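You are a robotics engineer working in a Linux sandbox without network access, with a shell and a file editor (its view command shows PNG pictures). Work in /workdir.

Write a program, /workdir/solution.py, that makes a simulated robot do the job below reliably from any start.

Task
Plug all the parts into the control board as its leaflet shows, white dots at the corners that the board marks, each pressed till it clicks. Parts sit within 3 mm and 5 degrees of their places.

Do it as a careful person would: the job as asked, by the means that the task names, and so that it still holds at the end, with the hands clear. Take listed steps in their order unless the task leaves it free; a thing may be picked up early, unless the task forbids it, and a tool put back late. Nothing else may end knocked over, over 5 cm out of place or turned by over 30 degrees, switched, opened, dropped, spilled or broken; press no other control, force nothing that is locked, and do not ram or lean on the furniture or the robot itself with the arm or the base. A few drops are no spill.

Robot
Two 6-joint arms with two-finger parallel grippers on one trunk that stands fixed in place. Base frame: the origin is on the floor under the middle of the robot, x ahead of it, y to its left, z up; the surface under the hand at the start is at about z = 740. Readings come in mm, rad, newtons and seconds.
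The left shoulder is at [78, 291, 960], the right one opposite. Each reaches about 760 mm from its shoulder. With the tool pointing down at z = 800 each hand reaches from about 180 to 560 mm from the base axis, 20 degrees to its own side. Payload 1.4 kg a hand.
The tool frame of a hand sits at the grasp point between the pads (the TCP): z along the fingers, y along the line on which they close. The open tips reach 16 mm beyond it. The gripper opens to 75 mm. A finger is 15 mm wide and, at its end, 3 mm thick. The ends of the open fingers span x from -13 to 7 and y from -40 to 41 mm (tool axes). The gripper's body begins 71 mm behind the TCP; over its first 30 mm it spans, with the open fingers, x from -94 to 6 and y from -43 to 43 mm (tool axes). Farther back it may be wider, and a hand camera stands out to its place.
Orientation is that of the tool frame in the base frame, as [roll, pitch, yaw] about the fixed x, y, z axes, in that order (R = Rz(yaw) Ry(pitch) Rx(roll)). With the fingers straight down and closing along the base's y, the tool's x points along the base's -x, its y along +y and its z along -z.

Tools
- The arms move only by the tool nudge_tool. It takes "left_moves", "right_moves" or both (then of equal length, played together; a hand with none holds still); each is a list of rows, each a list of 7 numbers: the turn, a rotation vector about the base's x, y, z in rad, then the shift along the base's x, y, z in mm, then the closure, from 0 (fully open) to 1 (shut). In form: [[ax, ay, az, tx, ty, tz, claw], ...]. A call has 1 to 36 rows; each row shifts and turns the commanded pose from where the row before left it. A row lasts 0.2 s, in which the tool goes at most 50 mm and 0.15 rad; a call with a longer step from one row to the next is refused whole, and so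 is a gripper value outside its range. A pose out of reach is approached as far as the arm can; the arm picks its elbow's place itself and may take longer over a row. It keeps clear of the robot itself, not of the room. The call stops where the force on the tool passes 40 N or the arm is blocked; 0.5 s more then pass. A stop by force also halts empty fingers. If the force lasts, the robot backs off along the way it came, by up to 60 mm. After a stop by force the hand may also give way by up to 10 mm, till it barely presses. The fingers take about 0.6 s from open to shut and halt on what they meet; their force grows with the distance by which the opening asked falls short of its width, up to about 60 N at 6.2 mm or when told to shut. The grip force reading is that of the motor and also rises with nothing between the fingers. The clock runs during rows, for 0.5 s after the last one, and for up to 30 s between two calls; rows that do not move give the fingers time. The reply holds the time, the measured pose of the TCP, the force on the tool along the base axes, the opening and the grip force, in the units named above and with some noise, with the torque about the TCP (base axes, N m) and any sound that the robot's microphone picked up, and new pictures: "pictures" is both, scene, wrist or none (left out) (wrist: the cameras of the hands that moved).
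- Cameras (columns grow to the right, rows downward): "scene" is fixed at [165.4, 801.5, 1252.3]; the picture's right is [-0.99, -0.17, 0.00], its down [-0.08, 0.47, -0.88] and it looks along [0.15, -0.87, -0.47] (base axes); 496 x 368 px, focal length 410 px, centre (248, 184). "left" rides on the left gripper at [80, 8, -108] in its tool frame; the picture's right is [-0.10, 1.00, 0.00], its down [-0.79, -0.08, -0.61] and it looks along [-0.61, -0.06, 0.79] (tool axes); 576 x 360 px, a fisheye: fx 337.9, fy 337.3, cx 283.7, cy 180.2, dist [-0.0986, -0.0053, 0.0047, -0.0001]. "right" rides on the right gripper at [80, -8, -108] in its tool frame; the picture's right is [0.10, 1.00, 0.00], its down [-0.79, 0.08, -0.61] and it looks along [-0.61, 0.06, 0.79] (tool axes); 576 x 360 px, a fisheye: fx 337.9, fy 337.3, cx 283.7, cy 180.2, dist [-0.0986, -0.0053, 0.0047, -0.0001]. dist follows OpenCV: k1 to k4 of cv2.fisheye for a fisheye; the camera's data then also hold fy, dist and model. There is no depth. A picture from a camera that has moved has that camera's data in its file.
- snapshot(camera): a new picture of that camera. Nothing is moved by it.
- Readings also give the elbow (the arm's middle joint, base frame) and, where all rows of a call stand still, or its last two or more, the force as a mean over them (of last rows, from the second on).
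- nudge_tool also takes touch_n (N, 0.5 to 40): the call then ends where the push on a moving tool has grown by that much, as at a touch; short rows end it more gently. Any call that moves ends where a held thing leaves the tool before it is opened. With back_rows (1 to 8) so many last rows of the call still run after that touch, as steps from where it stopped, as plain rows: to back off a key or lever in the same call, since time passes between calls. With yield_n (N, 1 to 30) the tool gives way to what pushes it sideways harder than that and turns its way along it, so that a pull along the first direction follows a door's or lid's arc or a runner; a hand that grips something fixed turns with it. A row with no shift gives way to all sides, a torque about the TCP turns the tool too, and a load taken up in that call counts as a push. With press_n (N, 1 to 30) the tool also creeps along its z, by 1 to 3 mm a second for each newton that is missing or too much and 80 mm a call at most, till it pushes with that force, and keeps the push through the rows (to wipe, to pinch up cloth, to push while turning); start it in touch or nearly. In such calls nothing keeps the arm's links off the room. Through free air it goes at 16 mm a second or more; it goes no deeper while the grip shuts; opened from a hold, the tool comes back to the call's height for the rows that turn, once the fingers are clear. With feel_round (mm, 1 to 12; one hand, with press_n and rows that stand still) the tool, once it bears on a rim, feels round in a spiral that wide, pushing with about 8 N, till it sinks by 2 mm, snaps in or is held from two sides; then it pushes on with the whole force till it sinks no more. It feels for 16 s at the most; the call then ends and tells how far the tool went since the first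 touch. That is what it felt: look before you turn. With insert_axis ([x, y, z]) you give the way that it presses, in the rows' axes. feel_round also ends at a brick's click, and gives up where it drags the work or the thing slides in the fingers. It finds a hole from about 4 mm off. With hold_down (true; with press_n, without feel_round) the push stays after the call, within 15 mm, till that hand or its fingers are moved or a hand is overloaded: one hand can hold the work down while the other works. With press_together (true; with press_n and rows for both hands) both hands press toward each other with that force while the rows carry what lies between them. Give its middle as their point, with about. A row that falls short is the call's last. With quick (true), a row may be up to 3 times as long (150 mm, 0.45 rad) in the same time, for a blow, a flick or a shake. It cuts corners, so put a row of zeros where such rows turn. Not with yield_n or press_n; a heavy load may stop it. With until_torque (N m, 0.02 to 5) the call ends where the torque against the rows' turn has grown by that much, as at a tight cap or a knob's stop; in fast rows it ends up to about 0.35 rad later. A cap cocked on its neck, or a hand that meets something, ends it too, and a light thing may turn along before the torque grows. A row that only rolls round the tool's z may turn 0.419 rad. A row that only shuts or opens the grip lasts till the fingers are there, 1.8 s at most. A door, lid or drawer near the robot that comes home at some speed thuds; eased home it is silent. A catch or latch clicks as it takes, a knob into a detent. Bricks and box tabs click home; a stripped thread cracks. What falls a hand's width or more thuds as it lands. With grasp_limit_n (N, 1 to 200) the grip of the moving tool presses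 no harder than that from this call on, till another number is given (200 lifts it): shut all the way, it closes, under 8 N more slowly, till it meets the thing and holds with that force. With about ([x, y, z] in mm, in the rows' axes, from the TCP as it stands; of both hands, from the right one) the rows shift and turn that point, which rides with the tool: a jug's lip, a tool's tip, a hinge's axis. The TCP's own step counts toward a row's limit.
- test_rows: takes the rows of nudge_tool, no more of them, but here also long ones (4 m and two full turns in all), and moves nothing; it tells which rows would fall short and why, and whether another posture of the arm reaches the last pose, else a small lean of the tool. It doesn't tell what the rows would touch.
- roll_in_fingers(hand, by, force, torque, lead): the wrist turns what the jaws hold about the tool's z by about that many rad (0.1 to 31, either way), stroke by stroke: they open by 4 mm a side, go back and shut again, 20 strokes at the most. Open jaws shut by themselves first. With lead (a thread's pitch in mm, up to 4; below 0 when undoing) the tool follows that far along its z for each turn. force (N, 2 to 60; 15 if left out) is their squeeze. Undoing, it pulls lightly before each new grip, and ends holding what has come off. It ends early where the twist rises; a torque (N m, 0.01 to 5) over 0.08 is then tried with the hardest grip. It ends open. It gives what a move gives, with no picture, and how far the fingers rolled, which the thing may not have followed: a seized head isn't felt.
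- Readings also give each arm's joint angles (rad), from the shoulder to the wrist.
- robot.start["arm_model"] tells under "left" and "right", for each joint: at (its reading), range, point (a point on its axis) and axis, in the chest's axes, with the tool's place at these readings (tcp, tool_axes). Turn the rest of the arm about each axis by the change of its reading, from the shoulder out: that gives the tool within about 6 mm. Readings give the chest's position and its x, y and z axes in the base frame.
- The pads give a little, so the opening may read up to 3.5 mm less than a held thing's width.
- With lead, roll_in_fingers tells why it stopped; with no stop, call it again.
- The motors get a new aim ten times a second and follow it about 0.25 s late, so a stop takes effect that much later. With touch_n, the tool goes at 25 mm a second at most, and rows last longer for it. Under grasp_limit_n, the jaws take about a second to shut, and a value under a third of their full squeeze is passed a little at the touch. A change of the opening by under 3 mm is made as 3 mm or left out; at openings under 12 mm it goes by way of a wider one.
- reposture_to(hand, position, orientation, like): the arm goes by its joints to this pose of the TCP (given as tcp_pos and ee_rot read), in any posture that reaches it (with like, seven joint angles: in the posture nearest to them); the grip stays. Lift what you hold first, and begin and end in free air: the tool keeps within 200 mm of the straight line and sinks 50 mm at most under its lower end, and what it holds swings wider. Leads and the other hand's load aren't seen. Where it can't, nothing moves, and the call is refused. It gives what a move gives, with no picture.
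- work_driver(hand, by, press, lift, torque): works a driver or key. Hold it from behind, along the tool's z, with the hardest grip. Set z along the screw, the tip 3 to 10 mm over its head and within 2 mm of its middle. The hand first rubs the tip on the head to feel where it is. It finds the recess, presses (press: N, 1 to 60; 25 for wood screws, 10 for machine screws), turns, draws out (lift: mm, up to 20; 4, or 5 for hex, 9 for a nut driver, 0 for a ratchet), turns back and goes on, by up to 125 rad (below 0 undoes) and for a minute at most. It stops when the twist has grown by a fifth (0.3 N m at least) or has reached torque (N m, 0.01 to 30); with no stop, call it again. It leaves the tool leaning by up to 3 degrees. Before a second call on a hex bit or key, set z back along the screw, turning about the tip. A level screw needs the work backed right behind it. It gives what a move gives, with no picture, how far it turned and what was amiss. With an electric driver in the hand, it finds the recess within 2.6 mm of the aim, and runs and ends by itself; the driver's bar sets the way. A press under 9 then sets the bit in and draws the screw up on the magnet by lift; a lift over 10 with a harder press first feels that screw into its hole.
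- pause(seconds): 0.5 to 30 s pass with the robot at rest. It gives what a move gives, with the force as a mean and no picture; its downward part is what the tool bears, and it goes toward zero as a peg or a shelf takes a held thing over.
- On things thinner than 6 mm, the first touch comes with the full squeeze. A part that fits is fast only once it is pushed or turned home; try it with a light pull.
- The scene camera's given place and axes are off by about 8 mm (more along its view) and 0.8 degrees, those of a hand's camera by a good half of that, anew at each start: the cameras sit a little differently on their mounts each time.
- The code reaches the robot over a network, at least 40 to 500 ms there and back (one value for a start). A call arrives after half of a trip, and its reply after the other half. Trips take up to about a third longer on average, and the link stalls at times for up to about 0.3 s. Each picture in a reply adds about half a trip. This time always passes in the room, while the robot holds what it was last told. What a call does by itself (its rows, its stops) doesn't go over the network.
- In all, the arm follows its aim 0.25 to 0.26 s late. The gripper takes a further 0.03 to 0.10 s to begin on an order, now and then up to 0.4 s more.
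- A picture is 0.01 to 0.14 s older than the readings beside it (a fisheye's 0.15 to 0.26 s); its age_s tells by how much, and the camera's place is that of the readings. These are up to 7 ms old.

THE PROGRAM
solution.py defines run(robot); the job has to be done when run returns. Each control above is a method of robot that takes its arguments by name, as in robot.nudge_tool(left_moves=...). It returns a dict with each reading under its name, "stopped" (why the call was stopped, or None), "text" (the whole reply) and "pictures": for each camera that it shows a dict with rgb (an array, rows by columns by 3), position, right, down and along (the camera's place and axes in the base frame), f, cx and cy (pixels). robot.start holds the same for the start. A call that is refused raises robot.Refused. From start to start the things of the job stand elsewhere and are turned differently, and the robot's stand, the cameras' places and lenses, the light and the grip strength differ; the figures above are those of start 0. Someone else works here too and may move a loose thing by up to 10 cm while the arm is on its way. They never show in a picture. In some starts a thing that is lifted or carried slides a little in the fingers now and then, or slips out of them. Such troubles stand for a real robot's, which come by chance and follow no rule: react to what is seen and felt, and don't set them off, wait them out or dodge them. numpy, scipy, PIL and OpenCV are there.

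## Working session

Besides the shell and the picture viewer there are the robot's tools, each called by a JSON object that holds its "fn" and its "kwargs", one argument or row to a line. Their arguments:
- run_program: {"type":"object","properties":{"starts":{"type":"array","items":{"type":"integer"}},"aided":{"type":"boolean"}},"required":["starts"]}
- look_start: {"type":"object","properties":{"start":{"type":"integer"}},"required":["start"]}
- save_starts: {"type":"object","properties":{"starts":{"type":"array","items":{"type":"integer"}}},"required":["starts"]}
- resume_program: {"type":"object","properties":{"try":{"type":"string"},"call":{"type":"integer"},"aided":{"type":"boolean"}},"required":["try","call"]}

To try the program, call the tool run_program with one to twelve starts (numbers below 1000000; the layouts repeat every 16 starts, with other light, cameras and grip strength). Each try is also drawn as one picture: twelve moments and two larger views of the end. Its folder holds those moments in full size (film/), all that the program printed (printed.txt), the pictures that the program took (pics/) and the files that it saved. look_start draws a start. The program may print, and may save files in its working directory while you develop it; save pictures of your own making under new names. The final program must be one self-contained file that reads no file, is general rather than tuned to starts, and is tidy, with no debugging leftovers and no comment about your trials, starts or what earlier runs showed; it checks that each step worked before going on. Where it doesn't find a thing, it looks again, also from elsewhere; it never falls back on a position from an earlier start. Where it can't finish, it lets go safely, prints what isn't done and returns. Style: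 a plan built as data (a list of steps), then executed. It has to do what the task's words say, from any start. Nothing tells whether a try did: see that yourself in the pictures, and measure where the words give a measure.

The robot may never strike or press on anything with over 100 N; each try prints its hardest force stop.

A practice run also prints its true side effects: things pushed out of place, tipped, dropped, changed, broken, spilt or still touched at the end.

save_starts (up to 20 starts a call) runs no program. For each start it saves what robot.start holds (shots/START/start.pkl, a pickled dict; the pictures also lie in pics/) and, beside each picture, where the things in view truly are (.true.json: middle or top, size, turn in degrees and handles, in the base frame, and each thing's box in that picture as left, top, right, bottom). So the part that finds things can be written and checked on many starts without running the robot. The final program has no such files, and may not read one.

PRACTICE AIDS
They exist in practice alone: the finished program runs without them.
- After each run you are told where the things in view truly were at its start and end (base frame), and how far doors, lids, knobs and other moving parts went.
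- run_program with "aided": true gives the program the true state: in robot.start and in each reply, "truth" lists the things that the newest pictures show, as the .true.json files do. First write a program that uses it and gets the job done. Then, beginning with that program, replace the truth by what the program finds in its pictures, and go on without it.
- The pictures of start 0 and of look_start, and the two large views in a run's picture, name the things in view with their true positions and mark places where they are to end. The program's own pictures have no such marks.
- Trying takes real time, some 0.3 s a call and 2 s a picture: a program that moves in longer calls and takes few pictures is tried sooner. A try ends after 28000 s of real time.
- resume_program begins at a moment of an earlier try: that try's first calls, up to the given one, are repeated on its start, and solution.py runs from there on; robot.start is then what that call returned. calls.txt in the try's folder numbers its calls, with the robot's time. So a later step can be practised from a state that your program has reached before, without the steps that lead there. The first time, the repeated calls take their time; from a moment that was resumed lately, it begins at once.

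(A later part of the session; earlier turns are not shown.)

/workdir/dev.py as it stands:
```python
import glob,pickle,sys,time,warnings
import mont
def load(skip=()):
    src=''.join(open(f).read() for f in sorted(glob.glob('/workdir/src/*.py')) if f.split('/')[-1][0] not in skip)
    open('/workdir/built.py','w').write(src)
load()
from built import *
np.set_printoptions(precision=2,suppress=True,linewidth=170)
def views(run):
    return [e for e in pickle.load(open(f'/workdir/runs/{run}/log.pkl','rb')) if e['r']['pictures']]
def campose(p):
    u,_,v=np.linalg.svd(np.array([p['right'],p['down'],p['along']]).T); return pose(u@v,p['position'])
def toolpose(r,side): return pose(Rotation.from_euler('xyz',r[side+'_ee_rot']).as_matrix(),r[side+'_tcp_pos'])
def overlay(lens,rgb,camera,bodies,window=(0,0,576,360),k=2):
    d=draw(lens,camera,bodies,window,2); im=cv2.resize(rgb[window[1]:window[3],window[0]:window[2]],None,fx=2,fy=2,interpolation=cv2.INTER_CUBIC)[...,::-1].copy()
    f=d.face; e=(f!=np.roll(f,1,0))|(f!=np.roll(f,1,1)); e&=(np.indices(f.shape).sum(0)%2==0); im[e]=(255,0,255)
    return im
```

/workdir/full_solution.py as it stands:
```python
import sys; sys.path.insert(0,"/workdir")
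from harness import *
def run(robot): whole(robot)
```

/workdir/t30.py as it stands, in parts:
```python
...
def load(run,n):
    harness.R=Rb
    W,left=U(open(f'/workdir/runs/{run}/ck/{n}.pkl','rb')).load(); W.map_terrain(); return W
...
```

```bash
cd /workdir; sed -n 1701,2245p final.py | head -c 29000
```

```text
class Workshop:
    """What is known about the bench, and the ways to get about it and to learn more."""

    def __init__(self, robot):
        self.hands = [Hand(robot, side) for side in SIDE]
        self.hands[0].other, self.hands[1].other = self.hands[::-1]
        kinds = {name: Kind(name) for name in PART_SOLIDS}
        self.parts = [Part(kinds[name]) for name, _ in LEAFLET]
        self.place, self.board, self.terrain = USUAL_BENCH, np.eye(4), None
        self.decoys, self.random, self.refusal = [], np.random.default_rng(0), robot.Refused

    def loose(self):
        return [part for part in self.parts if part.frame is not None and part.grip is None and part.seat is None]

    def fixtures(self):
        return [(BENCH, np.eye(4)), (BOARD, self.board)] + [
            (part.kind.shape, self.board @ part.seat) for part in self.parts if part.seat is not None]

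    def bodies(self, without=None):
        return self.fixtures() + [(part.kind.shape, part.frame) for part in self.loose() if part is not without]

    def obstacles(self, without=None):
        return self.bodies(without) + [(CLUTTER, np.eye(4)), (TRUNK, shift(*-self.place)),
                                       (leaflet([part.centre() for part in self.loose()]), np.eye(4))]

    def nearest_hand(self, place):
        return min(self.hands, key=lambda hand: distance_out(hand, place))

    def map_terrain(self):
        self.terrain = Terrain(self.obstacles())

    def travel(self, hand, joints, clearance=22, **options):
        """Goes straight up, over whatever is in the way and straight down to the joint readings."""
        for other in self.hands:
            if other is not hand and not other.parked:
                self.park(other)
        hand.parked = False
        count, stretched = int(np.abs(joints - hand.joints).max() / 0.1) + 2, joints[2] < STRETCHED
        steps = np.linspace(hand.joints, joints, count)
        tools = np.array([hand.calibration.tool(step, hand.heading) for step in steps])
        load = carry(hand.load.grip, hand.load.kind.corners) if hand.load else np.zeros((1, 3))
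        sway = np.interp(steps[:, 2] - STRETCHED, (-0.1, 0.15), (35, 0))
        lacks = np.maximum(clearance + sway - self.terrain.headroom(tools, hand.gap, load), 0)
        lifts = (lacks - 14 * np.maximum(np.abs(np.subtract.outer(range(count), range(count))) - 1, 0)).max(1)
        path = [shift(z=lift) @ tool for lift, tool in zip(lifts, tools)]
        descent = [lifts[-1]] * 12 + [*np.arange(lifts[-1], 0, -8)] if stretched else np.arange(lifts[-1] - 20, 0, -20)
        path += [shift(z=lift) @ tools[-1] for lift in descent]
        if not hand.follow([hand.within_reach(tool) for tool in path] + [joints], **options):
            raise Trouble(f"the {hand.side} arm was stopped on its way")
        distance, angle = apart(hand.tool(), tools[-1])
        if distance > 50 or angle > 7:
            hand.lose_track()
            raise Trouble(f"the {hand.side} arm did not get where it was sent")

    def park(self, hand, **options):
        sign = SIDE[hand.side]
        joints = joints_for(hand.side, shift(300, 400 * sign, 1030) @ attitude(25 * sign, 70))
        if self.terrain:
            self.travel(hand, joints, **options)
        else:
            hand.follow(np.linspace(hand.joints, joints, 4)[1:], **options)
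        hand.parked = True

    def watch(self, hand, place, distances, clearance, liking):
        """Takes a picture of the place, clear of the fingers. liking rates the ways it can be seen."""
        cameras = np.tile(ATTITUDE_POSES @ hand.mount, (len(distances), 1, 1))
        rays = cameras[:, :3, :3] @ (0, -np.sin(0.27), np.cos(0.27))
        lengths = np.repeat(distances, len(ATTITUDES))
        cameras[:, :3, 3] = place - rays * lengths[:, None]
        tools = cameras @ inverse(hand.mount)
        costs = joint_cost(hand, tools) + (lengths - lengths.min()) / 40 + np.abs(np.arccos(-rays[:, 2]) / DEG - 27) / 15
        costs -= liking(rays, np.tile(ATTITUDES[:, 0], len(distances)), tools)
        usable = np.flatnonzero(costs < np.inf)
        usable = usable[self.terrain.headroom(tools[usable], WIDEST, np.zeros((1, 3))) > clearance]
        if not len(usable):
            return False
        hand.closure = 0.0
        self.travel(hand, hand.readings(tools[usable[costs[usable].argmin()]]), clearance, rest=3, pictures="wrist")
        return True

    def look(self, hand, search=0):
        """Finds the poses of the camera and the board from the newest picture, and learns from them if they fit."""
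        scenery, guess, bodies = hand.shots()[1], hand.tool() @ hand.mount, self.bodies()
        if search:
            fix = search_camera(scenery, guess, bodies, search)
        else:
            fix = locate_camera(scenery, guess, bodies, (1, 3), (0.25, 0.5, 0.5, 1, 1))
            if fix.agreement < 0.55:
                fix = max(fix, locate_camera(scenery, guess, bodies, (2, 8), (0.25,) * 4 + (0.5, 0.5, 0.5, 1, 1)),
                          key=lambda fix: fix.agreement)
        if fix.agreement < 0.45:
            return False
        coupling = np.linalg.solve(fix.information[6:, 6:], fix.information[6:, :6])
        hand.calibration.learn(hand.joints, hand.heading, hand.mount, fix.camera,
                               fix.information[:6, :6] - fix.information[:6, 6:] @ coupling)
        self.board = slid(fix.board, -coupling @ twist_between(fix.camera, hand.tool() @ hand.mount))
        return True

    def view(self, hand, without=None):
        self.look(hand)
        return hand.view(self.bodies(without))

    def prepare(self):
        """Parks both hands and finds where their cameras sit, from pictures of the fingers."""
        for hand in sorted(self.hands, key=lambda hand: -abs(chain(hand.side, hand.joints)[-1][1, 3])):
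            self.park(hand, rest=3, pictures="wrist")
            pictures = [(hand.picture(), hand.gap)]
            hand.open_to(38, 8, pictures="wrist")
            hand.mount, misfit = fit_mount(hand.side, hand.lens, pictures + [(hand.picture(), hand.gap)])
            hand.closure = 0.0
            if misfit > 2:
                raise Trouble(f"the {hand.side} fingers do not show as they should")

    def find_bench(self, hand):
        sign, hand.parked = SIDE[hand.side], False
        for x, y, yaw, pitch in ((400, 120, -20, 8), (360, 60, -35, 15), (430, 180, -30, 0), (340, 120, -10, 20)):
            hand.calibration = Calibration(hand.side, self.place)
            joints = joints_for(hand.side, shift(x, y * sign, 990) @ attitude(yaw * sign, pitch))
            hand.follow(np.linspace(hand.joints, joints, 4)[1:], rest=3, pictures="wrist")
            if self.look(hand, 160):
                self.place = hand.calibration.bench_place()
                self.map_terrain()
                return hand.view(self.fixtures())
        raise Trouble("the board is not to be seen")

    def scan(self, hand, targets, search=0):
        """Views from above of the targets, each a place and the yaw that the hand should have."""
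        views = []
        for x, y, yaw in targets:
            if (self.watch(hand, (x, y, 0), (290, 330), 50, lambda rays, yaws, tools: -np.abs(yaws - yaw) / 50)
                    and (self.look(hand, 0 if views else search) or self.look(hand, 40))):
                views.append(hand.view(self.fixtures()))
        return views

    def survey(self):
        """Looks all over the bench with both hands."""
        views = []
        for hand in self.hands:
            sign, new = SIDE[hand.side], not hand.calibration.pictures
            views += [self.find_bench(hand)] if new else []
            views += self.scan(hand, [(x, y * sign, yaw * sign) for x, y, yaw in SURVEY], 40 * new)
            self.place = hand.calibration.bench_place()
            self.park(hand)
        self.take_stock(views)

    def take_stock(self, views):
        """Forgets the loose parts that the views show to be gone, and looks in them for all that are lost."""
        for part in self.loose():
            matcher = Matcher(part.kind, views, part.centre())
            if matcher.best > 0.2 and matcher.improve(part.frame, (2, 2, 3, 2, 2, 1), 2, 35).quality < 0.12:
                part.frame = None
        lost = [part for part in self.parts if part.frame is None]
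        taken = [part.centre() for part in self.loose()] + self.decoys
        for part, match in zip(lost, find_parts([part.kind for part in lost], views, self.fixtures(), taken)):
            part.frame = match and match.frame
        self.map_terrain()

    def search(self, part):
        """Looks for a part round where it was last, the next time everywhere, and then for all loose parts afresh."""
        part.searches += 1
        last, part.frame = part.frame is not None and part.centre(), None
        if part.searches % 3 == 1 and last is not False:
            hand = self.nearest_hand(last)
            bearing = np.arctan2(*(last - hand.calibration.shoulder())[1::-1]) / DEG
            views = self.scan(hand, [(*last[:2], bearing + yaw) for yaw in (-70, 0, 70)])
            return self.take_stock(views) if views else None
        if part.searches % 3 == 2 and last is not False:
            self.decoys.append(last)
        elif part.searches % 3 == 0:
            self.decoys = []
            for other in self.loose():
                other.frame = None
        self.survey()

    def measure(self, part, views, spread):
        """Refines a loose part's pose, which is known to so many degrees and mm, and rates it by the first view.

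        The part is taken to lie flat unless it plainly leans.
        """
        kind, bodies, frames, (angle, distance) = part.kind, self.bodies(part), [], spread
        matcher = Matcher(kind, views[:1] if views[0].worth(part.centre()) > 0.05 else views, part.centre())
        if not matcher.views:
            return 0.0, 0.0
        if laid_flat(kind, part.frame) is None:
            part.frame = refine(kind, part.frame, views, bodies, doubt(angle, distance))
            frames.append(part.frame)
        flat, leaning = laid_flat(kind, part.frame, 3), len(frames)
        if flat is not None:
            frames += [refine(kind, start, views, bodies, doubt((0.05, 0.05, angle), (distance, distance, 0.03)))
                       for start in (flat, matcher.improve(flat, (0, 0, angle, distance, distance, 0), 4).frame)]
        ratings = np.c_[matcher.rate(np.array(frames))[1], [agreement(kind, frame, views[0], bodies) for frame in frames]]
        best = (ratings.sum(1) - 0.1 * (np.arange(len(frames)) < leaning)).argmax()
        part.frame = frames[best]
        return ratings[best]

    def inspect(self, hand, part):
        """Looks closely at a loose part, if it can from where its dot shows, and again if it lies otherwise than thought.

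        Gives the last view if the part is there.
        """
        def liking(rays, yaws, tools):
            return (np.interp(rays @ part.frame[:3, 2], (-0.4, -0.1), (1.5, 0)) * (len(part.kind.turns) == 1)
                    - 0.5 * np.abs(hand.calibration.true_joints(tools) - hand.joints).max(1)
                    + 0.4 * (len(part.flops) + part.searches) * rays @ self.random.normal(size=3))

        self.map_terrain()
        kind, views = part.kind, []
        while len(views) < 3 and self.watch(hand, part.centre(), (170, 200, 240, 290), 22, liking):
            views, before = [self.view(hand, part), *views], part.frame
            matcher = Matcher(kind, views[:2], part.centre())
            if not matcher.views:
                break
            matches = [matcher.improve(before, (3, 3, 6, 2.5, 2.5, 0.5), 3)]
            if matches[0].quality < 0.3:
                matches = distinct(kind, matches + matcher.explore(matcher.glance(*part.centre()[:2])[1]))
            part.frame = settled(kind, matcher.decide(matches, self.bodies(part), before).frame, views[0].camera, before)
            colours, edges = self.measure(part, views[:2], (3, 1.5))
            if edges < 0.45 or colours < max(0.05, 0.72 - edges):
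                part.frame = before
                break
            if mismatch(kind, before, part.frame)[1] < 25 or len(views) > 2:
                return views[0]
        return None


# ---------------------------------------------------------------- moving the parts

PADS = np.array([0, 0, 8.0])
PRESSES = (14, 21, 27, 32, 32)
FLEX = 0.22
TRAIL = 6.0
FEELERS = [(0, 0), (0, 0), (1.3, 0), (-1.3, 0), (0, 1.3), (0, -1.3), (1.8, 1.8), (-1.8, -1.8), (1.8, -1.8), (-1.8, 1.8)]


def rise(hand, height=HOVER):
    hand.glide(shift(z=height) @ hand.tool(), 7, rest=0, touching=True)


def lower_onto(hand, tool):
    """Lowers the open hand to the pose. False if it does not get close enough to grip."""
    hand.glide(tool, 6)
    for trims_left in range(4, -1, -1):
        miss = carry(inverse(tool) @ hand.tool(), PADS) - PADS
        if (np.abs(miss) < np.array([1.3, 2.5, 1.3]) * (1 if trims_left > 1 else 1.7)).all():
            return True
        if np.linalg.norm(miss) > (10 if trims_left > 3 else 6) or not trims_left:
            return False
        hand.approach(tool, PADS, 2)


def pick(shop, part, transfer, seen):
    """Takes the part, which the view has just shown, and measures how it sits in the fingers."""
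    hand, grasp, kind = transfer.hand, transfer.grasp, part.kind
    hand.closure = 1 - grasp.opening / WIDEST
    over = shift(z=HOVER) @ skewed(kind, part.frame, transfer.skew) @ grasp.tool
    shop.travel(hand, hand.within_reach(over), rest=3, pictures="wrist")
    colours, edges = shop.measure(part, [shop.view(hand, part), seen], (2, 0.7))
    if edges < (0.33 if colours > 0 else 0.45):
        raise Trouble("the part is no longer there")
    stages = [skewed(kind, part.frame, transfer.skew * share) for share in (1, 0.6, 0.3, 0)]
    aim = stages[0] @ grasp.tool
    if not lower_onto(hand, aim):
        raise Trouble("the fingers did not get round the part")
    hand.open_to(0, 4, pictures="wrist")
    fits = [grasp.width - 4 < hand.gap < np.ptp(carry(stage, kind.corners) @ aim[:3, 1]) + 1.5 for stage in stages]
    if not any(fits):
        hand.open_to(grasp.opening + 4)
        raise Trouble("the fingers did not grip the part as planned")
    centred = stages[fits.index(True)] @ shift(*kind.middle)

    def squeezed():
        planned = inverse(aim) @ centred
        offset = twist_between(planned, inverse(hand.tool()) @ centred)
        return moved(planned, offset * (0, 1, 0, 1, 0, 1)) @ shift(*-kind.middle)

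    part.grip = hand.first_grip = squeezed()
    hand.load, hand.held_gap = part, hand.gap if fits[0] else grasp.width - 1
    view, tool, unsure, bodies = shop.view(hand), hand.tool(), 0.7 + abs(transfer.skew) / 12, shop.bodies()
    frames = [tool @ squeezed()]
    frames.append(refine(kind, frames[0], [view], bodies, doubt((0.3, 0.3, 1), (unsure, unsure, 0.08)), 5))
    expected, measured = (agreement(kind, frame, view, bodies) for frame in frames)
    believed = measured > 0.5 and (mismatch(kind, *frames)[0] < 3 * unsure or measured > expected + 0.2)
    part.frame = frames[int(believed)]
    part.grip = hand.first_grip = inverse(tool) @ part.frame
    rise(hand)
    shop.map_terrain()
    if not fits[0]:
        raise Trouble("the part is held by its corners")


def slips(tool, centre):
    """Twists about a held part's middle for its usual slips: round the pads, up or down, and across."""
    closing = tool[:3, 1]
    across = np.cross(closing, (0, 0, 1)) / np.linalg.norm(closing[:2])
    return np.array([np.r_[closing, np.cross(closing, centre - carry(tool, PADS))] * 6 * DEG,
                     np.r_[0, 0, 0, 2.5 * np.cross(across, closing)], np.r_[0, 0, 0, 0.5 * across]])


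def check_grip(shop, hand):
    """Measures from the newest picture how the load sits in the fingers. False if that is no longer sure."""
    if hand.gap < hand.held_gap - 3:
        raise Trouble("the part slipped out of the fingers")
    part, kind, view, bodies = hand.load, hand.load.kind, shop.view(hand), shop.bodies()
    tool = hand.tool()
    firm = refine(kind, tool @ part.grip, [view], bodies, doubt(0.4, 0.12), 3)
    ways, matcher = slips(tool, kind.centre(firm)), Matcher(kind, [view], kind.centre(firm))
    starts = [tool @ part.grip, matcher.slide(firm, 4.5 * ways) if matcher.views else firm]
    frames = [firm] + [refine(kind, start, [view], bodies, ways.T @ ways + doubt(0.4, 0.15), 7) for start in starts]
    edges = [agreement(kind, frame, view, bodies) for frame in frames]
    frames.append(skewed(kind, firm, 180, firm[:3, 2]))
    flaws = blemishes(kind, frames, [view], bodies)
    best = max([0] + [k for k in (1, 2) if edges[k] > max(edges[0] + 0.08, 0.5)
                      and flaws[k] < flaws[0] - (6 if edges[k] > 0.72 else 16)], key=edges.__getitem__)
    if flaws[3] < 0.8 * flaws[:3].min() - 15:
        flip = inverse(firm) @ frames[3]
        part.grip, part.frame, hand.first_grip = part.grip @ flip, part.frame @ flip, hand.first_grip @ flip
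        return False
    part.grip = inverse(tool) @ frames[best]
    return edges[best] > 0.3


def bring(shop, hand, tool):
    """Carries the load till the hand has that pose, and checks how it is held."""
    shop.travel(hand, hand.within_reach(tool), rest=3, pictures="wrist")
    return check_grip(shop, hand)


def holding_costs(shop, hand, tools):
    """For each pose, how hard it is for the hand, with its fingers as they are, to reach it and to find room there."""
    gaps = np.full(len(tools), hand.gap)
    return shop.terrain.risk(tools, gaps, gaps) + joint_cost(hand, tools)


def can_hold(shop, hand, tool):
    return holding_costs(shop, hand, tool[None])[0] < np.inf


def let_go(hand, gap):
    part, hand.load = hand.load, None
    hand.open_to(gap)
    part.frame, part.grip = hand.tool() @ part.grip, None
    rise(hand)


def put_down(shop, hand, target, gap):
    """Sets the load down at the pose; if it has slid far in the fingers, as near to that as the hand can come."""
    part, kind = hand.load, hand.load.kind
    tool = target @ inverse(hand.first_grip)
    if bring(shop, hand, shift(z=24) @ tool) and can_hold(shop, hand, shift(z=1.5) @ target @ inverse(part.grip)):
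        tool = target @ inverse(part.grip)
    lowest = [carry(frame, kind.corners)[:, 2].min() for frame in (target, tool @ part.grip)]
    hand.glide(shift(z=max(lowest[0] - lowest[1], -3) - 2.5) @ tool, 5, touching=True)
    let_go(hand, gap)
    flat = laid_flat(kind, part.frame, 3)
    part.frame = part.frame if flat is None else flat


def press_home(hand, height, mouth):
    """Presses ever harder till the part clicks, but hard only if it has sunk into the socket; then eases off."""
    plug, load = hand.load.grip[:3, 3], 0
    for force in PRESSES:
        if not hand.can_push(plug, force):
            break
        load = force * hand.push(hand.joints, plug, [force - 4, force])
        if hand.clicked or force > PRESSES[0] and height() + FLEX * load > mouth - 3:
            break
    hand.push(hand.joints, plug, [load / 2, 0])


def insert(shop, hand, seat, mouth):
    """Feels for the socket with the load and presses it home. False if the part is still loose in the hand."""
    part = hand.load

    def over(x=0.0, y=0.0, z=0.0):
        return shop.board @ shift(x, y, z) @ seat

    def tool(*place):
        return over(*place) @ inverse(part.grip)

    def height():
        return (hand.tool() @ part.grip)[2, 3] - seat[2, 3]


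    hand.clicked, jams = False, 0
    for x, y in FEELERS:
        if not bring(shop, hand, tool(x, y, mouth + 15)) or not can_hold(shop, hand, tool(0, 0, 2.5)):
            return False
        plug = part.grip[:3, 3]
        hand.glide(tool(x, y, mouth + 3), 4)
        for _ in range(3):
            if np.linalg.norm((hand.tool() @ part.grip - over(x, y))[:2, 3]) > 1.2:
                hand.approach(tool(x, y, mouth + 2.5), plug, 2)
        hand.approach(tool(x, y, mouth - 6), plug, 4, touching=True)
        hand.push(hand.within_reach(tool(x, y, min(height(), mouth - 3))), plug, [3, 5])
        if height() < mouth + 3 and not hand.clicked:
            press_home(hand, height, mouth)
        if hand.clicked:
            return True
        jams += height() < mouth - 4
        rise(hand, 22)
        if jams > 1:
            break
    return False


def safe_place(shop, hand):
    """A pose for the load on a free spot of the mat, as it lay before but for its yaw; else the one that it had."""
    part, yaws = hand.load, np.arange(-180, 180, 20)
    frames = [part.kind.resting(spin("z", yaw) @ pose(part.frame[:3, :3]), *spot, 0)
              for spot in shop.terrain.free_spots(25, 8) for yaw in yaws]
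    tools = np.array([part.frame] + frames) @ inverse(hand.first_grip)
    costs = holding_costs(shop, hand, tools) + np.abs(hand.calibration.true_joints(tools)[:, 3:]).sum(1) / 3
    return frames[costs[1:].argmin()] if costs[1:].min(initial=np.inf) < costs[0] + 3 else part.frame


def recover(shop, hand):
    """After trouble: notes where a lost load fell, sets down one that is still held, and gets the hand up."""
    part = hand.load
    if part and hand.gap < hand.held_gap - 3:
        part.frame, part.grip, hand.load = hand.tool() @ part.grip, None, None
        part.frame[2, 3] -= part.centre()[2] - 8
        part.searches = 0
    rise(hand)
    if hand.load:
        put_down(shop, hand, safe_place(shop, hand), hand.gap + 12)


def rake(shop, part):
    """Draws a far part nearer with the shut fingers. False if there is no way to."""
    found = strokes(shop.hands, Terrain(shop.obstacles(part)), carry(part.frame, part.kind.points))
    stroke = min(found, key=lambda stroke: stroke.cost, default=None)
    if not stroke or distance_out(shop.nearest_hand(part.centre()), part.centre()) < 560:
        return False
    hand, hand.closure = stroke.hand, 1.0
    shop.travel(hand, hand.within_reach(shift(z=HOVER) @ stroke.tool), rest=3, pictures="wrist")
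    shop.look(hand)
    hand.glide(shift(z=12) @ stroke.tool, 6)
    hand.approach(stroke.tool, RAKE, 3, touching=True)
    end = shift(*stroke.way * (1 + TRAIL / np.linalg.norm(stroke.way))) @ stroke.tool
    hand.command([hand.pushing(joints, RAKE, 0) for joints in hand.line(end, 4)], 2)
    part.frame = shift(*(carry(hand.tool(), RAKE) - carry(stroke.tool, RAKE))[:2]) @ part.frame
    part.searches, part.strokes = 0, part.strokes + 1
    rise(hand)
    if not shop.inspect(hand, part):
        shop.search(part)
    return True


def move(shop, part, plan, seat=None):
    """Looks at a part and makes the first transfer of a plan for it, or rakes it in if that would be awkward."""
    transfer = plan(part)
    looker = transfer.hand if transfer else shop.nearest_hand(part.centre())
    seen = shop.inspect(looker, part)
    transfer = seen and plan(part)
    bearable = AWKWARD + 2.5 * (part.centre()[0] > MAT[0][1]) + part.strokes - len(part.flops)
    if seen and (not transfer or transfer.pick_cost > bearable) and rake(shop, part):
        return
    if not transfer:
        return shop.search(part)
    hand, gap, goal = transfer.hand, transfer.grasp.width + 12, inverse(shop.board) @ transfer.target
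    try:
        pick(shop, part, transfer, seen)
        part.searches = 0
        if not transfer.final:
            put_down(shop, hand, transfer.target, max(gap, transfer.grasp.opening))
        elif insert(shop, hand, goal, seat.mouth):
            part.seat = goal
            let_go(hand, gap - 6)
        else:
            raise Trouble("the part did not click home")
    except Trouble:
        part.flops.append(transfer)
        recover(shop, hand)


def planner(shop, seat, future=()):
    """Gives a function that plans a part's next transfer toward the seat.

    With the bodies that will be on the board later, it plans one to a stop that these leave within reach.
    """
    def plan(part):
        now = Terrain(shop.obstacles(part))
        route = Route(part, shop.hands, Terrain(shop.obstacles(part) + future) if future else now)
        goals = [shop.board @ seat.frame @ spin("z", angle) for angle in part.kind.turns]
        return route.first_transfer(Route(part, shop.hands, now).picks(), goals, part.flops, not future)

    return plan


def persist(action, done, tries):
    """Repeats an action till it is done, whatever trouble it meets."""
    for _ in range(tries):
        if done():
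            break
        with contextlib.suppress(Trouble):
            action()
    return done()


def plug(shop, name, label):
    """Plugs in a part of that kind, of two the one with the easier way."""
    seat, parts = SEATS[label], [part for part in shop.parts if part.kind.name == name and part.seat is None]
    plan = planner(shop, seat)

    def effort(part):
        transfer = plan(part)
        return transfer.cost if transfer else np.inf

    def advance():
        for hand in shop.hands:
            if hand.load:
                recover(shop, hand)
        known = [part for part in parts if part.frame is not None]
        if known:
            move(shop, min(known, key=effort) if known[1:] else known[0], plan, seat)
        else:
            shop.search(parts[0])

    def filled():
        return any(part.seat is not None and apart(part.seat, seat.frame)[0] < 5 for part in shop.parts)

    if not persist(advance, filled, 8):
        raise Trouble("the part is not in yet")


def fetch_far_parts(shop):
    """Brings forward, while the board is bare, the parts that would be hard to reach across it in their turn."""
    kinds = {part.kind.name: part.kind for part in shop.parts}
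    for part in sorted(shop.loose(), key=lambda part: distance_out(shop.nearest_hand(part.centre()), part.centre())):
        turn_number = max(k for k, (name, _) in enumerate(LEAFLET) if name == part.kind.name)
        future = [(kinds[name].shape, shop.board @ SEATS[label].frame) for name, label in LEAFLET[:turn_number]]

        def easy():
            return (part.frame is None or part.centre()[0] < 60
                    or Route(part, shop.hands, Terrain(shop.obstacles(part) + future)).picks()[0].min() < AWKWARD)

        plan = planner(shop, SEATS[LEAFLET[turn_number][1]], future)
        persist(lambda: move(shop, part, plan), easy, 7)


def clear_hands(shop):
    """Sets down whatever is still held and parks both hands."""
    for hand in shop.hands:
```

```bash
cd /workdir; ls runs | head -50 | tr '\n' ' '; ls v | head -50 | tr '\n' ' '; ls runs/033_start65/pics | tail -12; cat show.py | head -30; python3 - <<'E'
import json,glob
f=sorted(glob.glob('shots/0/pics/*.true.json'))
print(f)
for t in json.load(open(f[0])) if isinstance(json.load(open(f[0])),list) else json.load(open(f[0])).get('things',[]):
    if 'knob' in str(t): print(t)
E
```

```text
002_start5 003_start0 004_start0 005_start0 005_start1 006_start1 007_start2 007_start3 007_start5 008_start0 008_start1 008_start10 008_start11 008_start12 008_start13 008_start14 008_start4 008_start6 008_start7 008_start8 008_start9 009_start0 010_start1 011_start1 012_start1 013_start1 013_start4 014_start20 014_start36 014_start4 014_start52 015_start3 016_start2 017_start2 017_start5 018_start2 018_start5 019_start1 019_start3 020_start17 020_start18 020_start21 020_start23 020_start24 021_start18 022_start18 023_start16 023_start28 023_start29 023_start30 a.png b.png p0.png p1.png p10.png p11.png p12.png p13.png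 p14.png p15.png p16.png p17.png p18.png p19.png p2.png p20.png p21.png p3.png p4.png p5.png p6.png p7.png p8.png p9.png pp0.png pp1.png pp2.png pp3.png pp4.png t.png 740_right.json
740_right.png
753_right.json
753_right.png
768_left.json
768_left.png
769_left.json
769_left.png
771_left.json
771_left.png
773_left.json
773_left.png
"""show.py run n1 n2 ... [-w half] [-k part] : crops of kept pictures, plain and with overlay"""
from dev import *
import argparse
ap=argparse.ArgumentParser(); ap.add_argument('run'); ap.add_argument('n',nargs='+'); ap.add_argument('-w',type=int,default=70); ap.add_argument('-k',type=int,default=None); ap.add_argument('-c',type=int,default=0); ap.add_argument('-s',type=float,default=1); ap.add_argument('-p',action='store_true'); ap.add_argument('-o',action='store_true')
SH={k:Shape(v) for k,v in PART_SOLIDS.items()}
def loadkeep(run,n):
    f=sorted(glob.glob(f'/workdir/runs/{run}/keep/{int(n.split("_")[0]):04d}_{n.split("_")[1] if "_" in n else "*"}.pkl'))[-1]; d=pickle.load(open(f,'rb')); d['p']['rgb']=cv2.imdecode(d['p']['rgb'],1); d['lens']=Lens(d['p']); d['cam']=d['tool']@d['mount']; return d
def bodies_of(d): return [(BENCH,np.eye(4)),(BOARD,d.get('board',np.eye(4)))]+[(SH[k],d['tool']@g if g is not None else f) for k,f,g,_ in d['parts'] if f is not None]
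if __name__=='__main__':
    a=ap.parse_args(); A=[];B=[]
    for n in a.n:
        d=loadkeep(a.run,n); bod=bodies_of(d); rgb=d['p']['rgb']
        if a.w:
            held=[d['tool']@g@shift(z=10) for k,f,g,_ in d['parts'] if g is not None]
            c=held[0][:3,3] if held else (d['parts'][a.k][1]@shift(z=10))[:3,3] if a.k is not None else d['tool'][:3,3]
            u=np.clip(d['lens'].project(carry(inverse(d['cam']),c)).astype(int),a.w,[576-a.w,360-a.w]); w=(u[0]-a.w,u[1]-a.w,u[0]+a.w,u[1]+a.w)
        else: w=(0,0,576,360)
        o=overlay(d['lens'],rgb,d['cam'],bod+finger_bodies(d['tool'],d['gap']),w)[::-1,::-1]
        A.append(cv2.resize(rgb[w[1]:w[3],w[0]:w[2],::-1],None,fx=2,fy=2,interpolation=cv2.INTER_CUBIC)[::-1,::-1]); B.append(o)
    ims=A if a.p else B if a.o else A+B
    mont.mont([np.ascontiguousarray(i) for i in ims],a.c or len(a.n),a.s,'v/a.png',a.n*2)
['shots/0/pics/000_left.true.json', 'shots/0/pics/000_right.true.json', 'shots/0/pics/000_scene.true.json']
{'name': 'speed knob', 'centre': [225.0, 193.0, 752.0], 'size': [20.0, 20.0, 16.0], 'yaw': -56.0, 'tilt': 29, 'foot_top_z': [738.0, 766.0], 'box': [307, -49, 329, -26]}
```

```bash
cd /workdir; python3 - <<'E'
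import cv2,glob,numpy as np
fs=sorted(glob.glob('runs/033_start65/pics/*.png'))
print(len(fs),fs[:14])
ims=[cv2.imread(f) for f in fs[-7:] if 'scene' not in f]
ims=[i[::-1,::-1] for i in ims][:6]
cv2.imwrite('v/a.png',np.vstack([np.hstack(ims[:2]),np.hstack(ims[2:4]),np.hstack(ims[4:6])]))
E
ls runs/009* runs/010* runs/011* runs/003* runs/004*| head -60
```

```text
187 ['runs/033_start65/pics/000_left.png', 'runs/033_start65/pics/000_right.png', 'runs/033_start65/pics/000_scene.png', 'runs/033_start65/pics/001_left.png', 'runs/033_start65/pics/002_left.png', 'runs/033_start65/pics/004_right.png', 'runs/033_start65/pics/005_right.png', 'runs/033_start65/pics/007_left.png', 'runs/033_start65/pics/008_left.png', 'runs/033_start65/pics/010_left.png', 'runs/033_start65/pics/012_left.png', 'runs/033_start65/pics/013_left.png', 'runs/033_start65/pics/015_left.png', 'runs/033_start65/pics/016_left.png']
runs/003_start0:
calls.txt
film
film.png
log.pkl
pics
printed.txt
solution.py

runs/004_start0:
calls.txt
film
film.png
log.pkl
pics
printed.txt
solution.py

runs/009_start0:
calls.txt
film
film.png
pics
printed.txt
solution.py

runs/010_start1:
calls.txt
ck
film
film.png
keep
pics
printed.txt
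replies.txt
solution.py
trace.txt

runs/011_start1:
calls.txt
film
film.png
pics
printed.txt
replies.txt
solution.py
trace.txt
```

View /workdir/v/a.png

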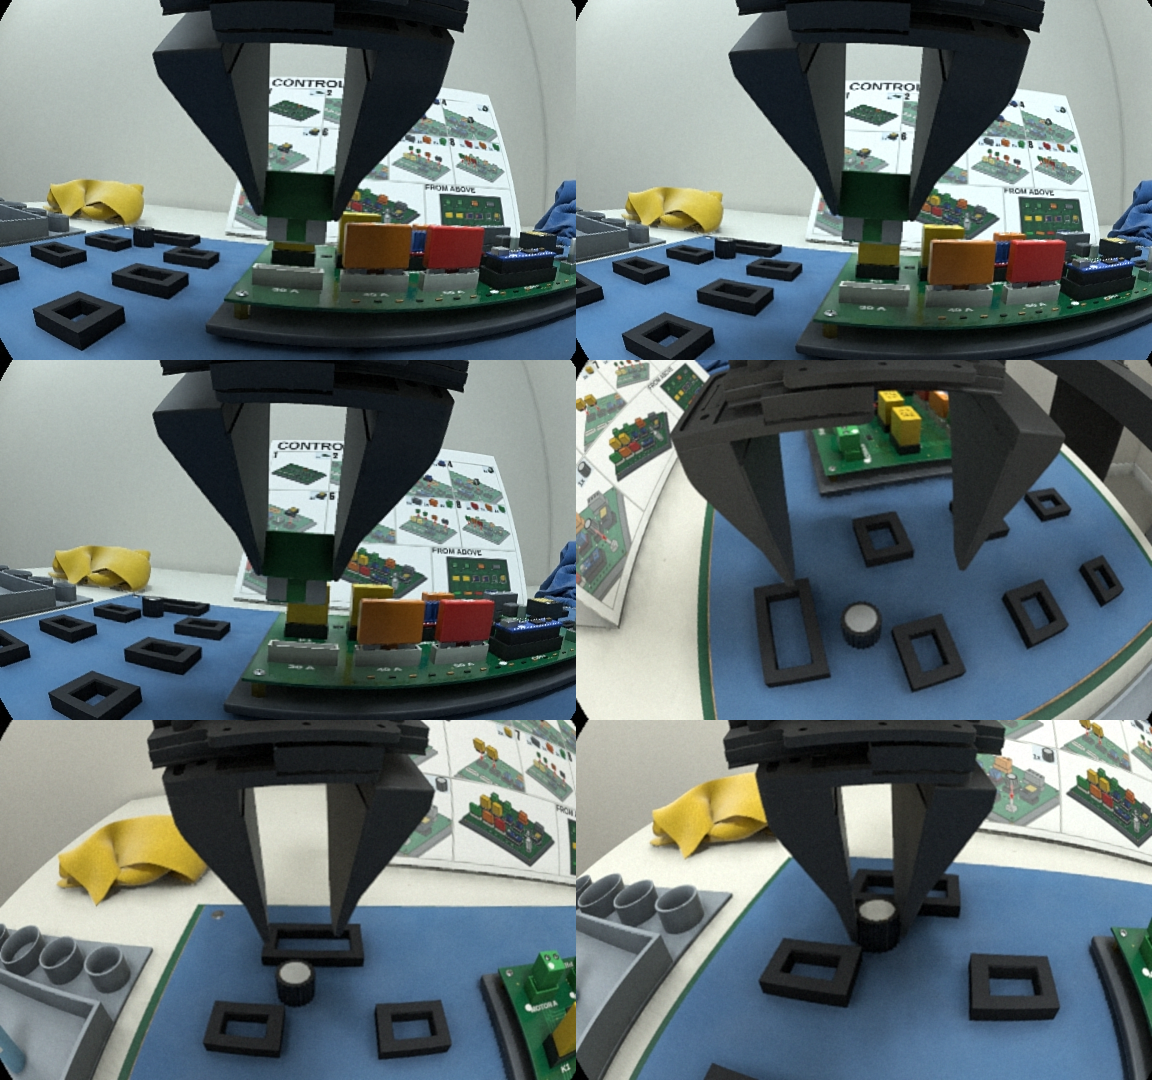

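```bash
cd /workdir; cp full_solution.py solution.py; df -h . | tail -1; du -sh runs; free -m
```

```text
/dev/vda        252G  5.2G   76G   7% /
3.6G	runs
               total        used        free      shared  buff/cache   available
Mem:            3984         356        3586          13         285        3628
Swap:              0           0           0
```

{"fn": "run_program", "kwargs": {
  "starts": [72,73,76,77,78]
}}

```text
start 72: the program ran to its end; ended at 1964 s after 682 calls; force stops 0; side effects: none; picture: runs/034_start72/film.png
truly, at the start (base frame, mm): processor module middle [577.0, 239.0, 758.0], turned 165.0 degrees; regulator module middle [611.0, -28.0, 757.0], turned -122.0 degrees; receiver module middle [305.0, 139.0, 758.0], turned -42.0 degrees; motor driver middle [327.0, 75.0, 756.0], turned 165.0 degrees; motor driver middle [343.0, 314.0, 756.0], turned 165.0 degrees; plug-in relay middle [485.0, 273.0, 756.0], turned -32.0 degrees; plug-in relay middle [425.0, -56.0, 756.0], turned -102.0 degrees; green blade fuse middle [310.0, -153.0, 752.0], turned -14.0 degrees; orange blade fuse middle [347.0, -17.0, 752.0], turned -177.0 degrees; red blade fuse middle [290.0, 24.0, 752.0], turned 41.0 degrees; two-way terminal block middle [599.0, -126.0, 755.0], turned -85.0 degrees; two-way terminal block middle [573.0, -210.0, 755.0], turned 33.0 degrees; three-way terminal block middle [475.0, 222.0, 755.0], turned -154.0 degrees; four-way terminal block middle [293.0, -32.0, 755.0], turned -112.0 degrees; speed knob middle [298.0, 334.0, 756.0], turned -25.0 degrees; folded club t-shirt middle [430.0, -368.0, 771.0], turned -89.0 degrees
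truly, at the end (base frame, mm): processor module middle [421.0, 44.0, 775.0], turned -89.0 degrees; regulator module middle [469.0, 24.0, 775.0], turned -89.0 degrees; receiver module middle [469.0, -10.0, 776.0], turned -90.0 degrees; motor driver middle [469.0, 60.0, 777.0], turned -90.0 degrees; motor driver middle [469.0, 96.0, 777.0], turned -90.0 degrees; plug-in relay middle [468.0, 168.0, 781.0], turned 89.0 degrees; plug-in relay middle [469.0, 132.0, 781.0], turned 89.0 degrees; green blade fuse middle [420.0, 168.0, 780.0], turned 91.0 degrees; orange blade fuse middle [421.0, 130.0, 780.0], turned 91.0 degrees; red blade fuse middle [421.0, 92.0, 780.0], turned 90.0 degrees; two-way terminal block middle [513.0, 126.0, 777.0], turned -90.0 degrees; two-way terminal block middle [513.0, 168.0, 777.0], turned -91.0 degrees; three-way terminal block middle [513.0, 72.0, 777.0], turned -90.0 degrees; four-way terminal block middle [514.0, 10.0, 777.0], turned -89.0 degrees; speed knob middle [421.0, -8.0, 786.0], turned 95.0 degrees; flux jar middle [345.0, 465.0, 765.0], turned -90.0 degrees
All parts have clicked home.
cpu 302 MB 437

start 73: the program ran to its end; ended at 2773 s after 680 calls; force stops 0; side effects: drive fuse2 on the floor; drive fuse3 on the floor; picture: runs/034_start73/film.png
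truly, at the start (base frame, mm): processor module middle [308.0, 51.0, 758.0], turned 122.0 degrees; regulator module middle [337.0, 140.0, 757.0], turned 41.0 degrees; receiver module middle [598.0, -134.0, 758.0], turned -168.0 degrees; motor driver middle [468.0, 100.0, 756.0], turned 107.0 degrees; motor driver middle [273.0, 175.0, 748.0], turned 112.0 degrees; plug-in relay middle [510.0, 213.0, 756.0], turned 128.0 degrees; plug-in relay middle [289.0, -170.0, 756.0], turned -174.0 degrees; green blade fuse middle [287.0, -125.0, 752.0], turned 117.0 degrees; orange blade fuse middle [348.0, -122.0, 752.0], turned 153.0 degrees; red blade fuse middle [275.0, -35.0, 749.0], turned -179.0 degrees; two-way terminal block middle [350.0, 20.0, 755.0], turned -20.0 degrees; two-way terminal block middle [408.0, -253.0, 755.0], turned 149.0 degrees; three-way terminal block middle [473.0, -237.0, 755.0], turned -113.0 degrees; four-way terminal block middle [610.0, -343.0, 755.0], turned 95.0 degrees; speed knob middle [320.0, 211.0, 756.0], turned 26.0 degrees; control board middle [465.0, -70.0, 768.0], turned -90.0 degrees
truly, at the end (base frame, mm): processor module middle [196.0, -2.0, 758.0], turned -125.0 degrees; regulator module middle [223.0, -46.0, 763.0], turned -124.0 degrees; receiver module middle [203.0, -74.0, 760.0], turned -125.0 degrees; motor driver middle [264.0, 12.0, 771.0], turned -125.0 degrees; motor driver middle [243.0, -17.0, 768.0], turned -125.0 degrees; plug-in relay middle [282.0, 42.0, 779.0], turned 55.0 degrees; plug-in relay middle [304.0, 71.0, 783.0], turned 56.0 degrees; green blade fuse middle [5.0, -192.0, 50.0], turned -120.0 degrees; two-way terminal block middle [321.0, 49.0, 782.0], turned -112.0 degrees; two-way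 terminal block middle [322.0, 32.0, 782.0], turned -25.0 degrees; three-way terminal block middle [286.0, -33.0, 776.0], turned -126.0 degrees; four-way terminal block middle [250.0, -84.0, 770.0], turned -127.0 degrees; speed knob middle [320.0, 211.0, 756.0], turned 29.0 degrees; dusting brush middle [340.0, 415.0, 783.0], turned -90.0 degrees; flux jar middle [345.0, 315.0, 765.0], turned -90.0 degrees; alcohol bottle middle [445.0, 420.0, 788.0], turned -90.0 degrees
plug the green terminal into MOTOR A: the part is not in yet
plug the green terminal into MOTOR A: the part is not in yet
plug the green terminal into MOTOR A: the part is not in yet
Not done: plug the green terminal into MOTOR A; plug the green terminal into MOTOR B; plug the red fuse into 50 A; plug the orange fuse into 40 A; plug the green fuse into 30 A; plug the knob into shaft
cpu 674 MB 446

start 76: the program ran to its end; ended at 1763 s after 520 calls; force stops 0; side effects: none; picture: runs/034_start76/film.png
truly, at the start (base frame, mm): processor module middle [543.0, 310.0, 758.0], turned -115.0 degrees; regulator module middle [281.0, 284.0, 757.0], turned 120.0 degrees; receiver module middle [360.0, 190.0, 758.0], turned -106.0 degrees; motor driver middle [401.0, 239.0, 756.0], turned 8.0 degrees; motor driver middle [299.0, 2.0, 756.0], turned -85.0 degrees; plug-in relay middle [225.0, 72.0, 752.0], turned -175.0 degrees; plug-in relay middle [537.0, 113.0, 756.0], turned -49.0 degrees; green blade fuse middle [262.0, -63.0, 752.0], turned 87.0 degrees; orange blade fuse middle [305.0, -109.0, 752.0], turned -92.0 degrees; red blade fuse middle [485.0, -212.0, 752.0], turned 68.0 degrees; two-way terminal block middle [533.0, -222.0, 755.0], turned 28.0 degrees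; two-way terminal block middle [520.0, -87.0, 755.0], turned 13.0 degrees; three-way terminal block middle [570.0, -257.0, 755.0], turned -66.0 degrees; four-way terminal block middle [559.0, -133.0, 755.0], turned -19.0 degrees; speed knob middle [240.0, 213.0, 756.0], turned -166.0 degrees; folded club t-shirt middle [380.0, -418.0, 771.0], turned -89.0 degrees
truly, at the end (base frame, mm): processor module middle [371.0, -6.0, 775.0], turned -90.0 degrees; regulator module middle [419.0, -26.0, 775.0], turned -90.0 degrees; receiver module middle [419.0, -60.0, 776.0], turned -91.0 degrees; motor driver middle [419.0, 46.0, 777.0], turned -90.0 degrees; motor driver middle [419.0, 10.0, 777.0], turned -90.0 degrees; plug-in relay middle [419.0, 82.0, 781.0], turned 90.0 degrees; plug-in relay middle [419.0, 118.0, 781.0], turned 90.0 degrees; green blade fuse middle [371.0, 118.0, 780.0], turned 90.0 degrees; orange blade fuse middle [371.0, 80.0, 780.0], turned -90.0 degrees; red blade fuse middle [371.0, 42.0, 780.0], turned 90.0 degrees; two-way terminal block middle [463.0, 76.0, 777.0], turned -90.0 degrees; two-way terminal block middle [463.0, 118.0, 777.0], turned -90.0 degrees; three-way terminal block middle [463.0, 22.0, 777.0], turned -90.0 degrees; four-way terminal block middle [463.0, -40.0, 777.0], turned -91.0 degrees; speed knob middle [371.0, -58.0, 786.0], turned -41.0 degrees; flux jar middle [295.0, 415.0, 765.0], turned -90.0 degrees
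All parts have clicked home.
cpu 351 MB 435

start 77: the program ran to its end; ended at 1651 s after 530 calls; force stops 0; side effects: none; picture: runs/034_start77/film.png
truly, at the start (base frame, mm): processor module middle [553.0, 147.0, 758.0], turned -123.0 degrees; regulator module middle [525.0, -140.0, 757.0], turned 124.0 degrees; receiver module middle [505.0, 147.0, 758.0], turned -173.0 degrees; motor driver middle [258.0, -157.0, 756.0], turned 85.0 degrees; motor driver middle [278.0, 122.0, 756.0], turned -41.0 degrees; plug-in relay middle [547.0, 18.0, 756.0], turned 151.0 degrees; plug-in relay middle [507.0, 30.0, 756.0], turned 127.0 degrees; green blade fuse middle [498.0, -382.0, 752.0], turned -70.0 degrees; orange blade fuse middle [226.0, -68.0, 748.0], turned -93.0 degrees; red blade fuse middle [268.0, 4.0, 752.0], turned -164.0 degrees; two-way terminal block middle [241.0, -306.0, 755.0], turned 87.0 degrees; two-way terminal block middle [365.0, -342.0, 755.0], turned -5.0 degrees; three-way terminal block middle [281.0, -265.0, 755.0], turned 41.0 degrees; four-way terminal block middle [274.0, -100.0, 755.0], turned 122.0 degrees; speed knob middle [450.0, 162.0, 756.0], turned -84.0 degrees; dusting brush middle [290.0, 365.0, 783.0], turned -90.0 degrees
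truly, at the end (base frame, mm): processor module middle [371.0, -156.0, 775.0], turned -90.0 degrees; regulator module middle [419.0, -176.0, 775.0], turned -90.0 degrees; receiver module middle [419.0, -210.0, 776.0], turned -90.0 degrees; motor driver middle [419.0, -140.0, 777.0], turned -90.0 degrees; motor driver middle [419.0, -104.0, 777.0], turned -89.0 degrees; plug-in relay middle [419.0, -68.0, 781.0], turned 90.0 degrees; plug-in relay middle [419.0, -32.0, 781.0], turned 90.0 degrees; green blade fuse middle [371.0, -32.0, 780.0], turned 89.0 degrees; orange blade fuse middle [371.0, -70.0, 781.0], turned 90.0 degrees; red blade fuse middle [370.0, -107.0, 781.0], turned 91.0 degrees; two-way terminal block middle [463.0, -74.0, 777.0], turned -91.0 degrees; two-way terminal block middle [463.0, -32.0, 777.0], turned -91.0 degrees; three-way terminal block middle [463.0, -128.0, 777.0], turned -90.0 degrees; four-way terminal block middle [463.0, -190.0, 777.0], turned -91.0 degrees; speed knob middle [371.0, -208.0, 786.0], turned -105.0 degrees; flux jar middle [295.0, 265.0, 765.0], turned -90.0 degrees
All parts have clicked home.
cpu 422 MB 438

start 78: the program ran to its end; ended at 1644 s after 514 calls; force stops 0; side effects: none; picture: runs/034_start78/film.png
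truly, at the start (base frame, mm): processor module middle [575.0, -101.0, 758.0], turned -91.0 degrees; regulator module middle [342.0, 192.0, 751.0], turned 171.0 degrees; receiver module middle [340.0, -95.0, 758.0], turned -28.0 degrees; motor driver middle [288.0, -96.0, 756.0], turned -108.0 degrees; motor driver middle [414.0, 95.0, 756.0], turned 14.0 degrees; plug-in relay middle [512.0, 90.0, 756.0], turned -106.0 degrees; plug-in relay middle [314.0, 127.0, 756.0], turned -166.0 degrees; green blade fuse middle [391.0, -263.0, 752.0], turned 73.0 degrees; orange blade fuse middle [501.0, -408.0, 752.0], turned -16.0 degrees; red blade fuse middle [328.0, -35.0, 752.0], turned -13.0 degrees; two-way terminal block middle [619.0, -399.0, 755.0], turned -168.0 degrees; two-way terminal block middle [290.0, -299.0, 755.0], turned -69.0 degrees; three-way terminal block middle [318.0, -188.0, 755.0], turned 161.0 degrees; four-way terminal block middle [403.0, -349.0, 755.0], turned 102.0 degrees; speed knob middle [483.0, 23.0, 756.0], turned 173.0 degrees; control board middle [465.0, -120.0, 768.0], turned -90.0 degrees
truly, at the end (base frame, mm): processor module middle [421.0, -156.0, 775.0], turned -90.0 degrees; regulator module middle [469.0, -176.0, 775.0], turned -90.0 degrees; receiver module middle [469.0, -210.0, 776.0], turned -90.0 degrees; motor driver middle [469.0, -104.0, 777.0], turned -90.0 degrees; motor driver middle [469.0, -140.0, 777.0], turned -88.0 degrees; plug-in relay middle [469.0, -32.0, 781.0], turned 90.0 degrees; plug-in relay middle [469.0, -68.0, 781.0], turned 89.0 degrees; green blade fuse middle [421.0, -32.0, 780.0], turned 90.0 degrees; orange blade fuse middle [421.0, -70.0, 780.0], turned 90.0 degrees; red blade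 fuse middle [421.0, -108.0, 781.0], turned 90.0 degrees; two-way terminal block middle [513.0, -32.0, 777.0], turned -90.0 degrees; two-way terminal block middle [513.0, -74.0, 777.0], turned -90.0 degrees; three-way terminal block middle [513.0, -128.0, 777.0], turned -90.0 degrees; four-way terminal block middle [513.0, -190.0, 777.0], turned -91.0 degrees; speed knob middle [421.0, -208.0, 786.0], turned 155.0 degrees; dusting brush middle [340.0, 365.0, 783.0], turned -90.0 degrees
All parts have clicked home.
cpu 297 MB 439
```

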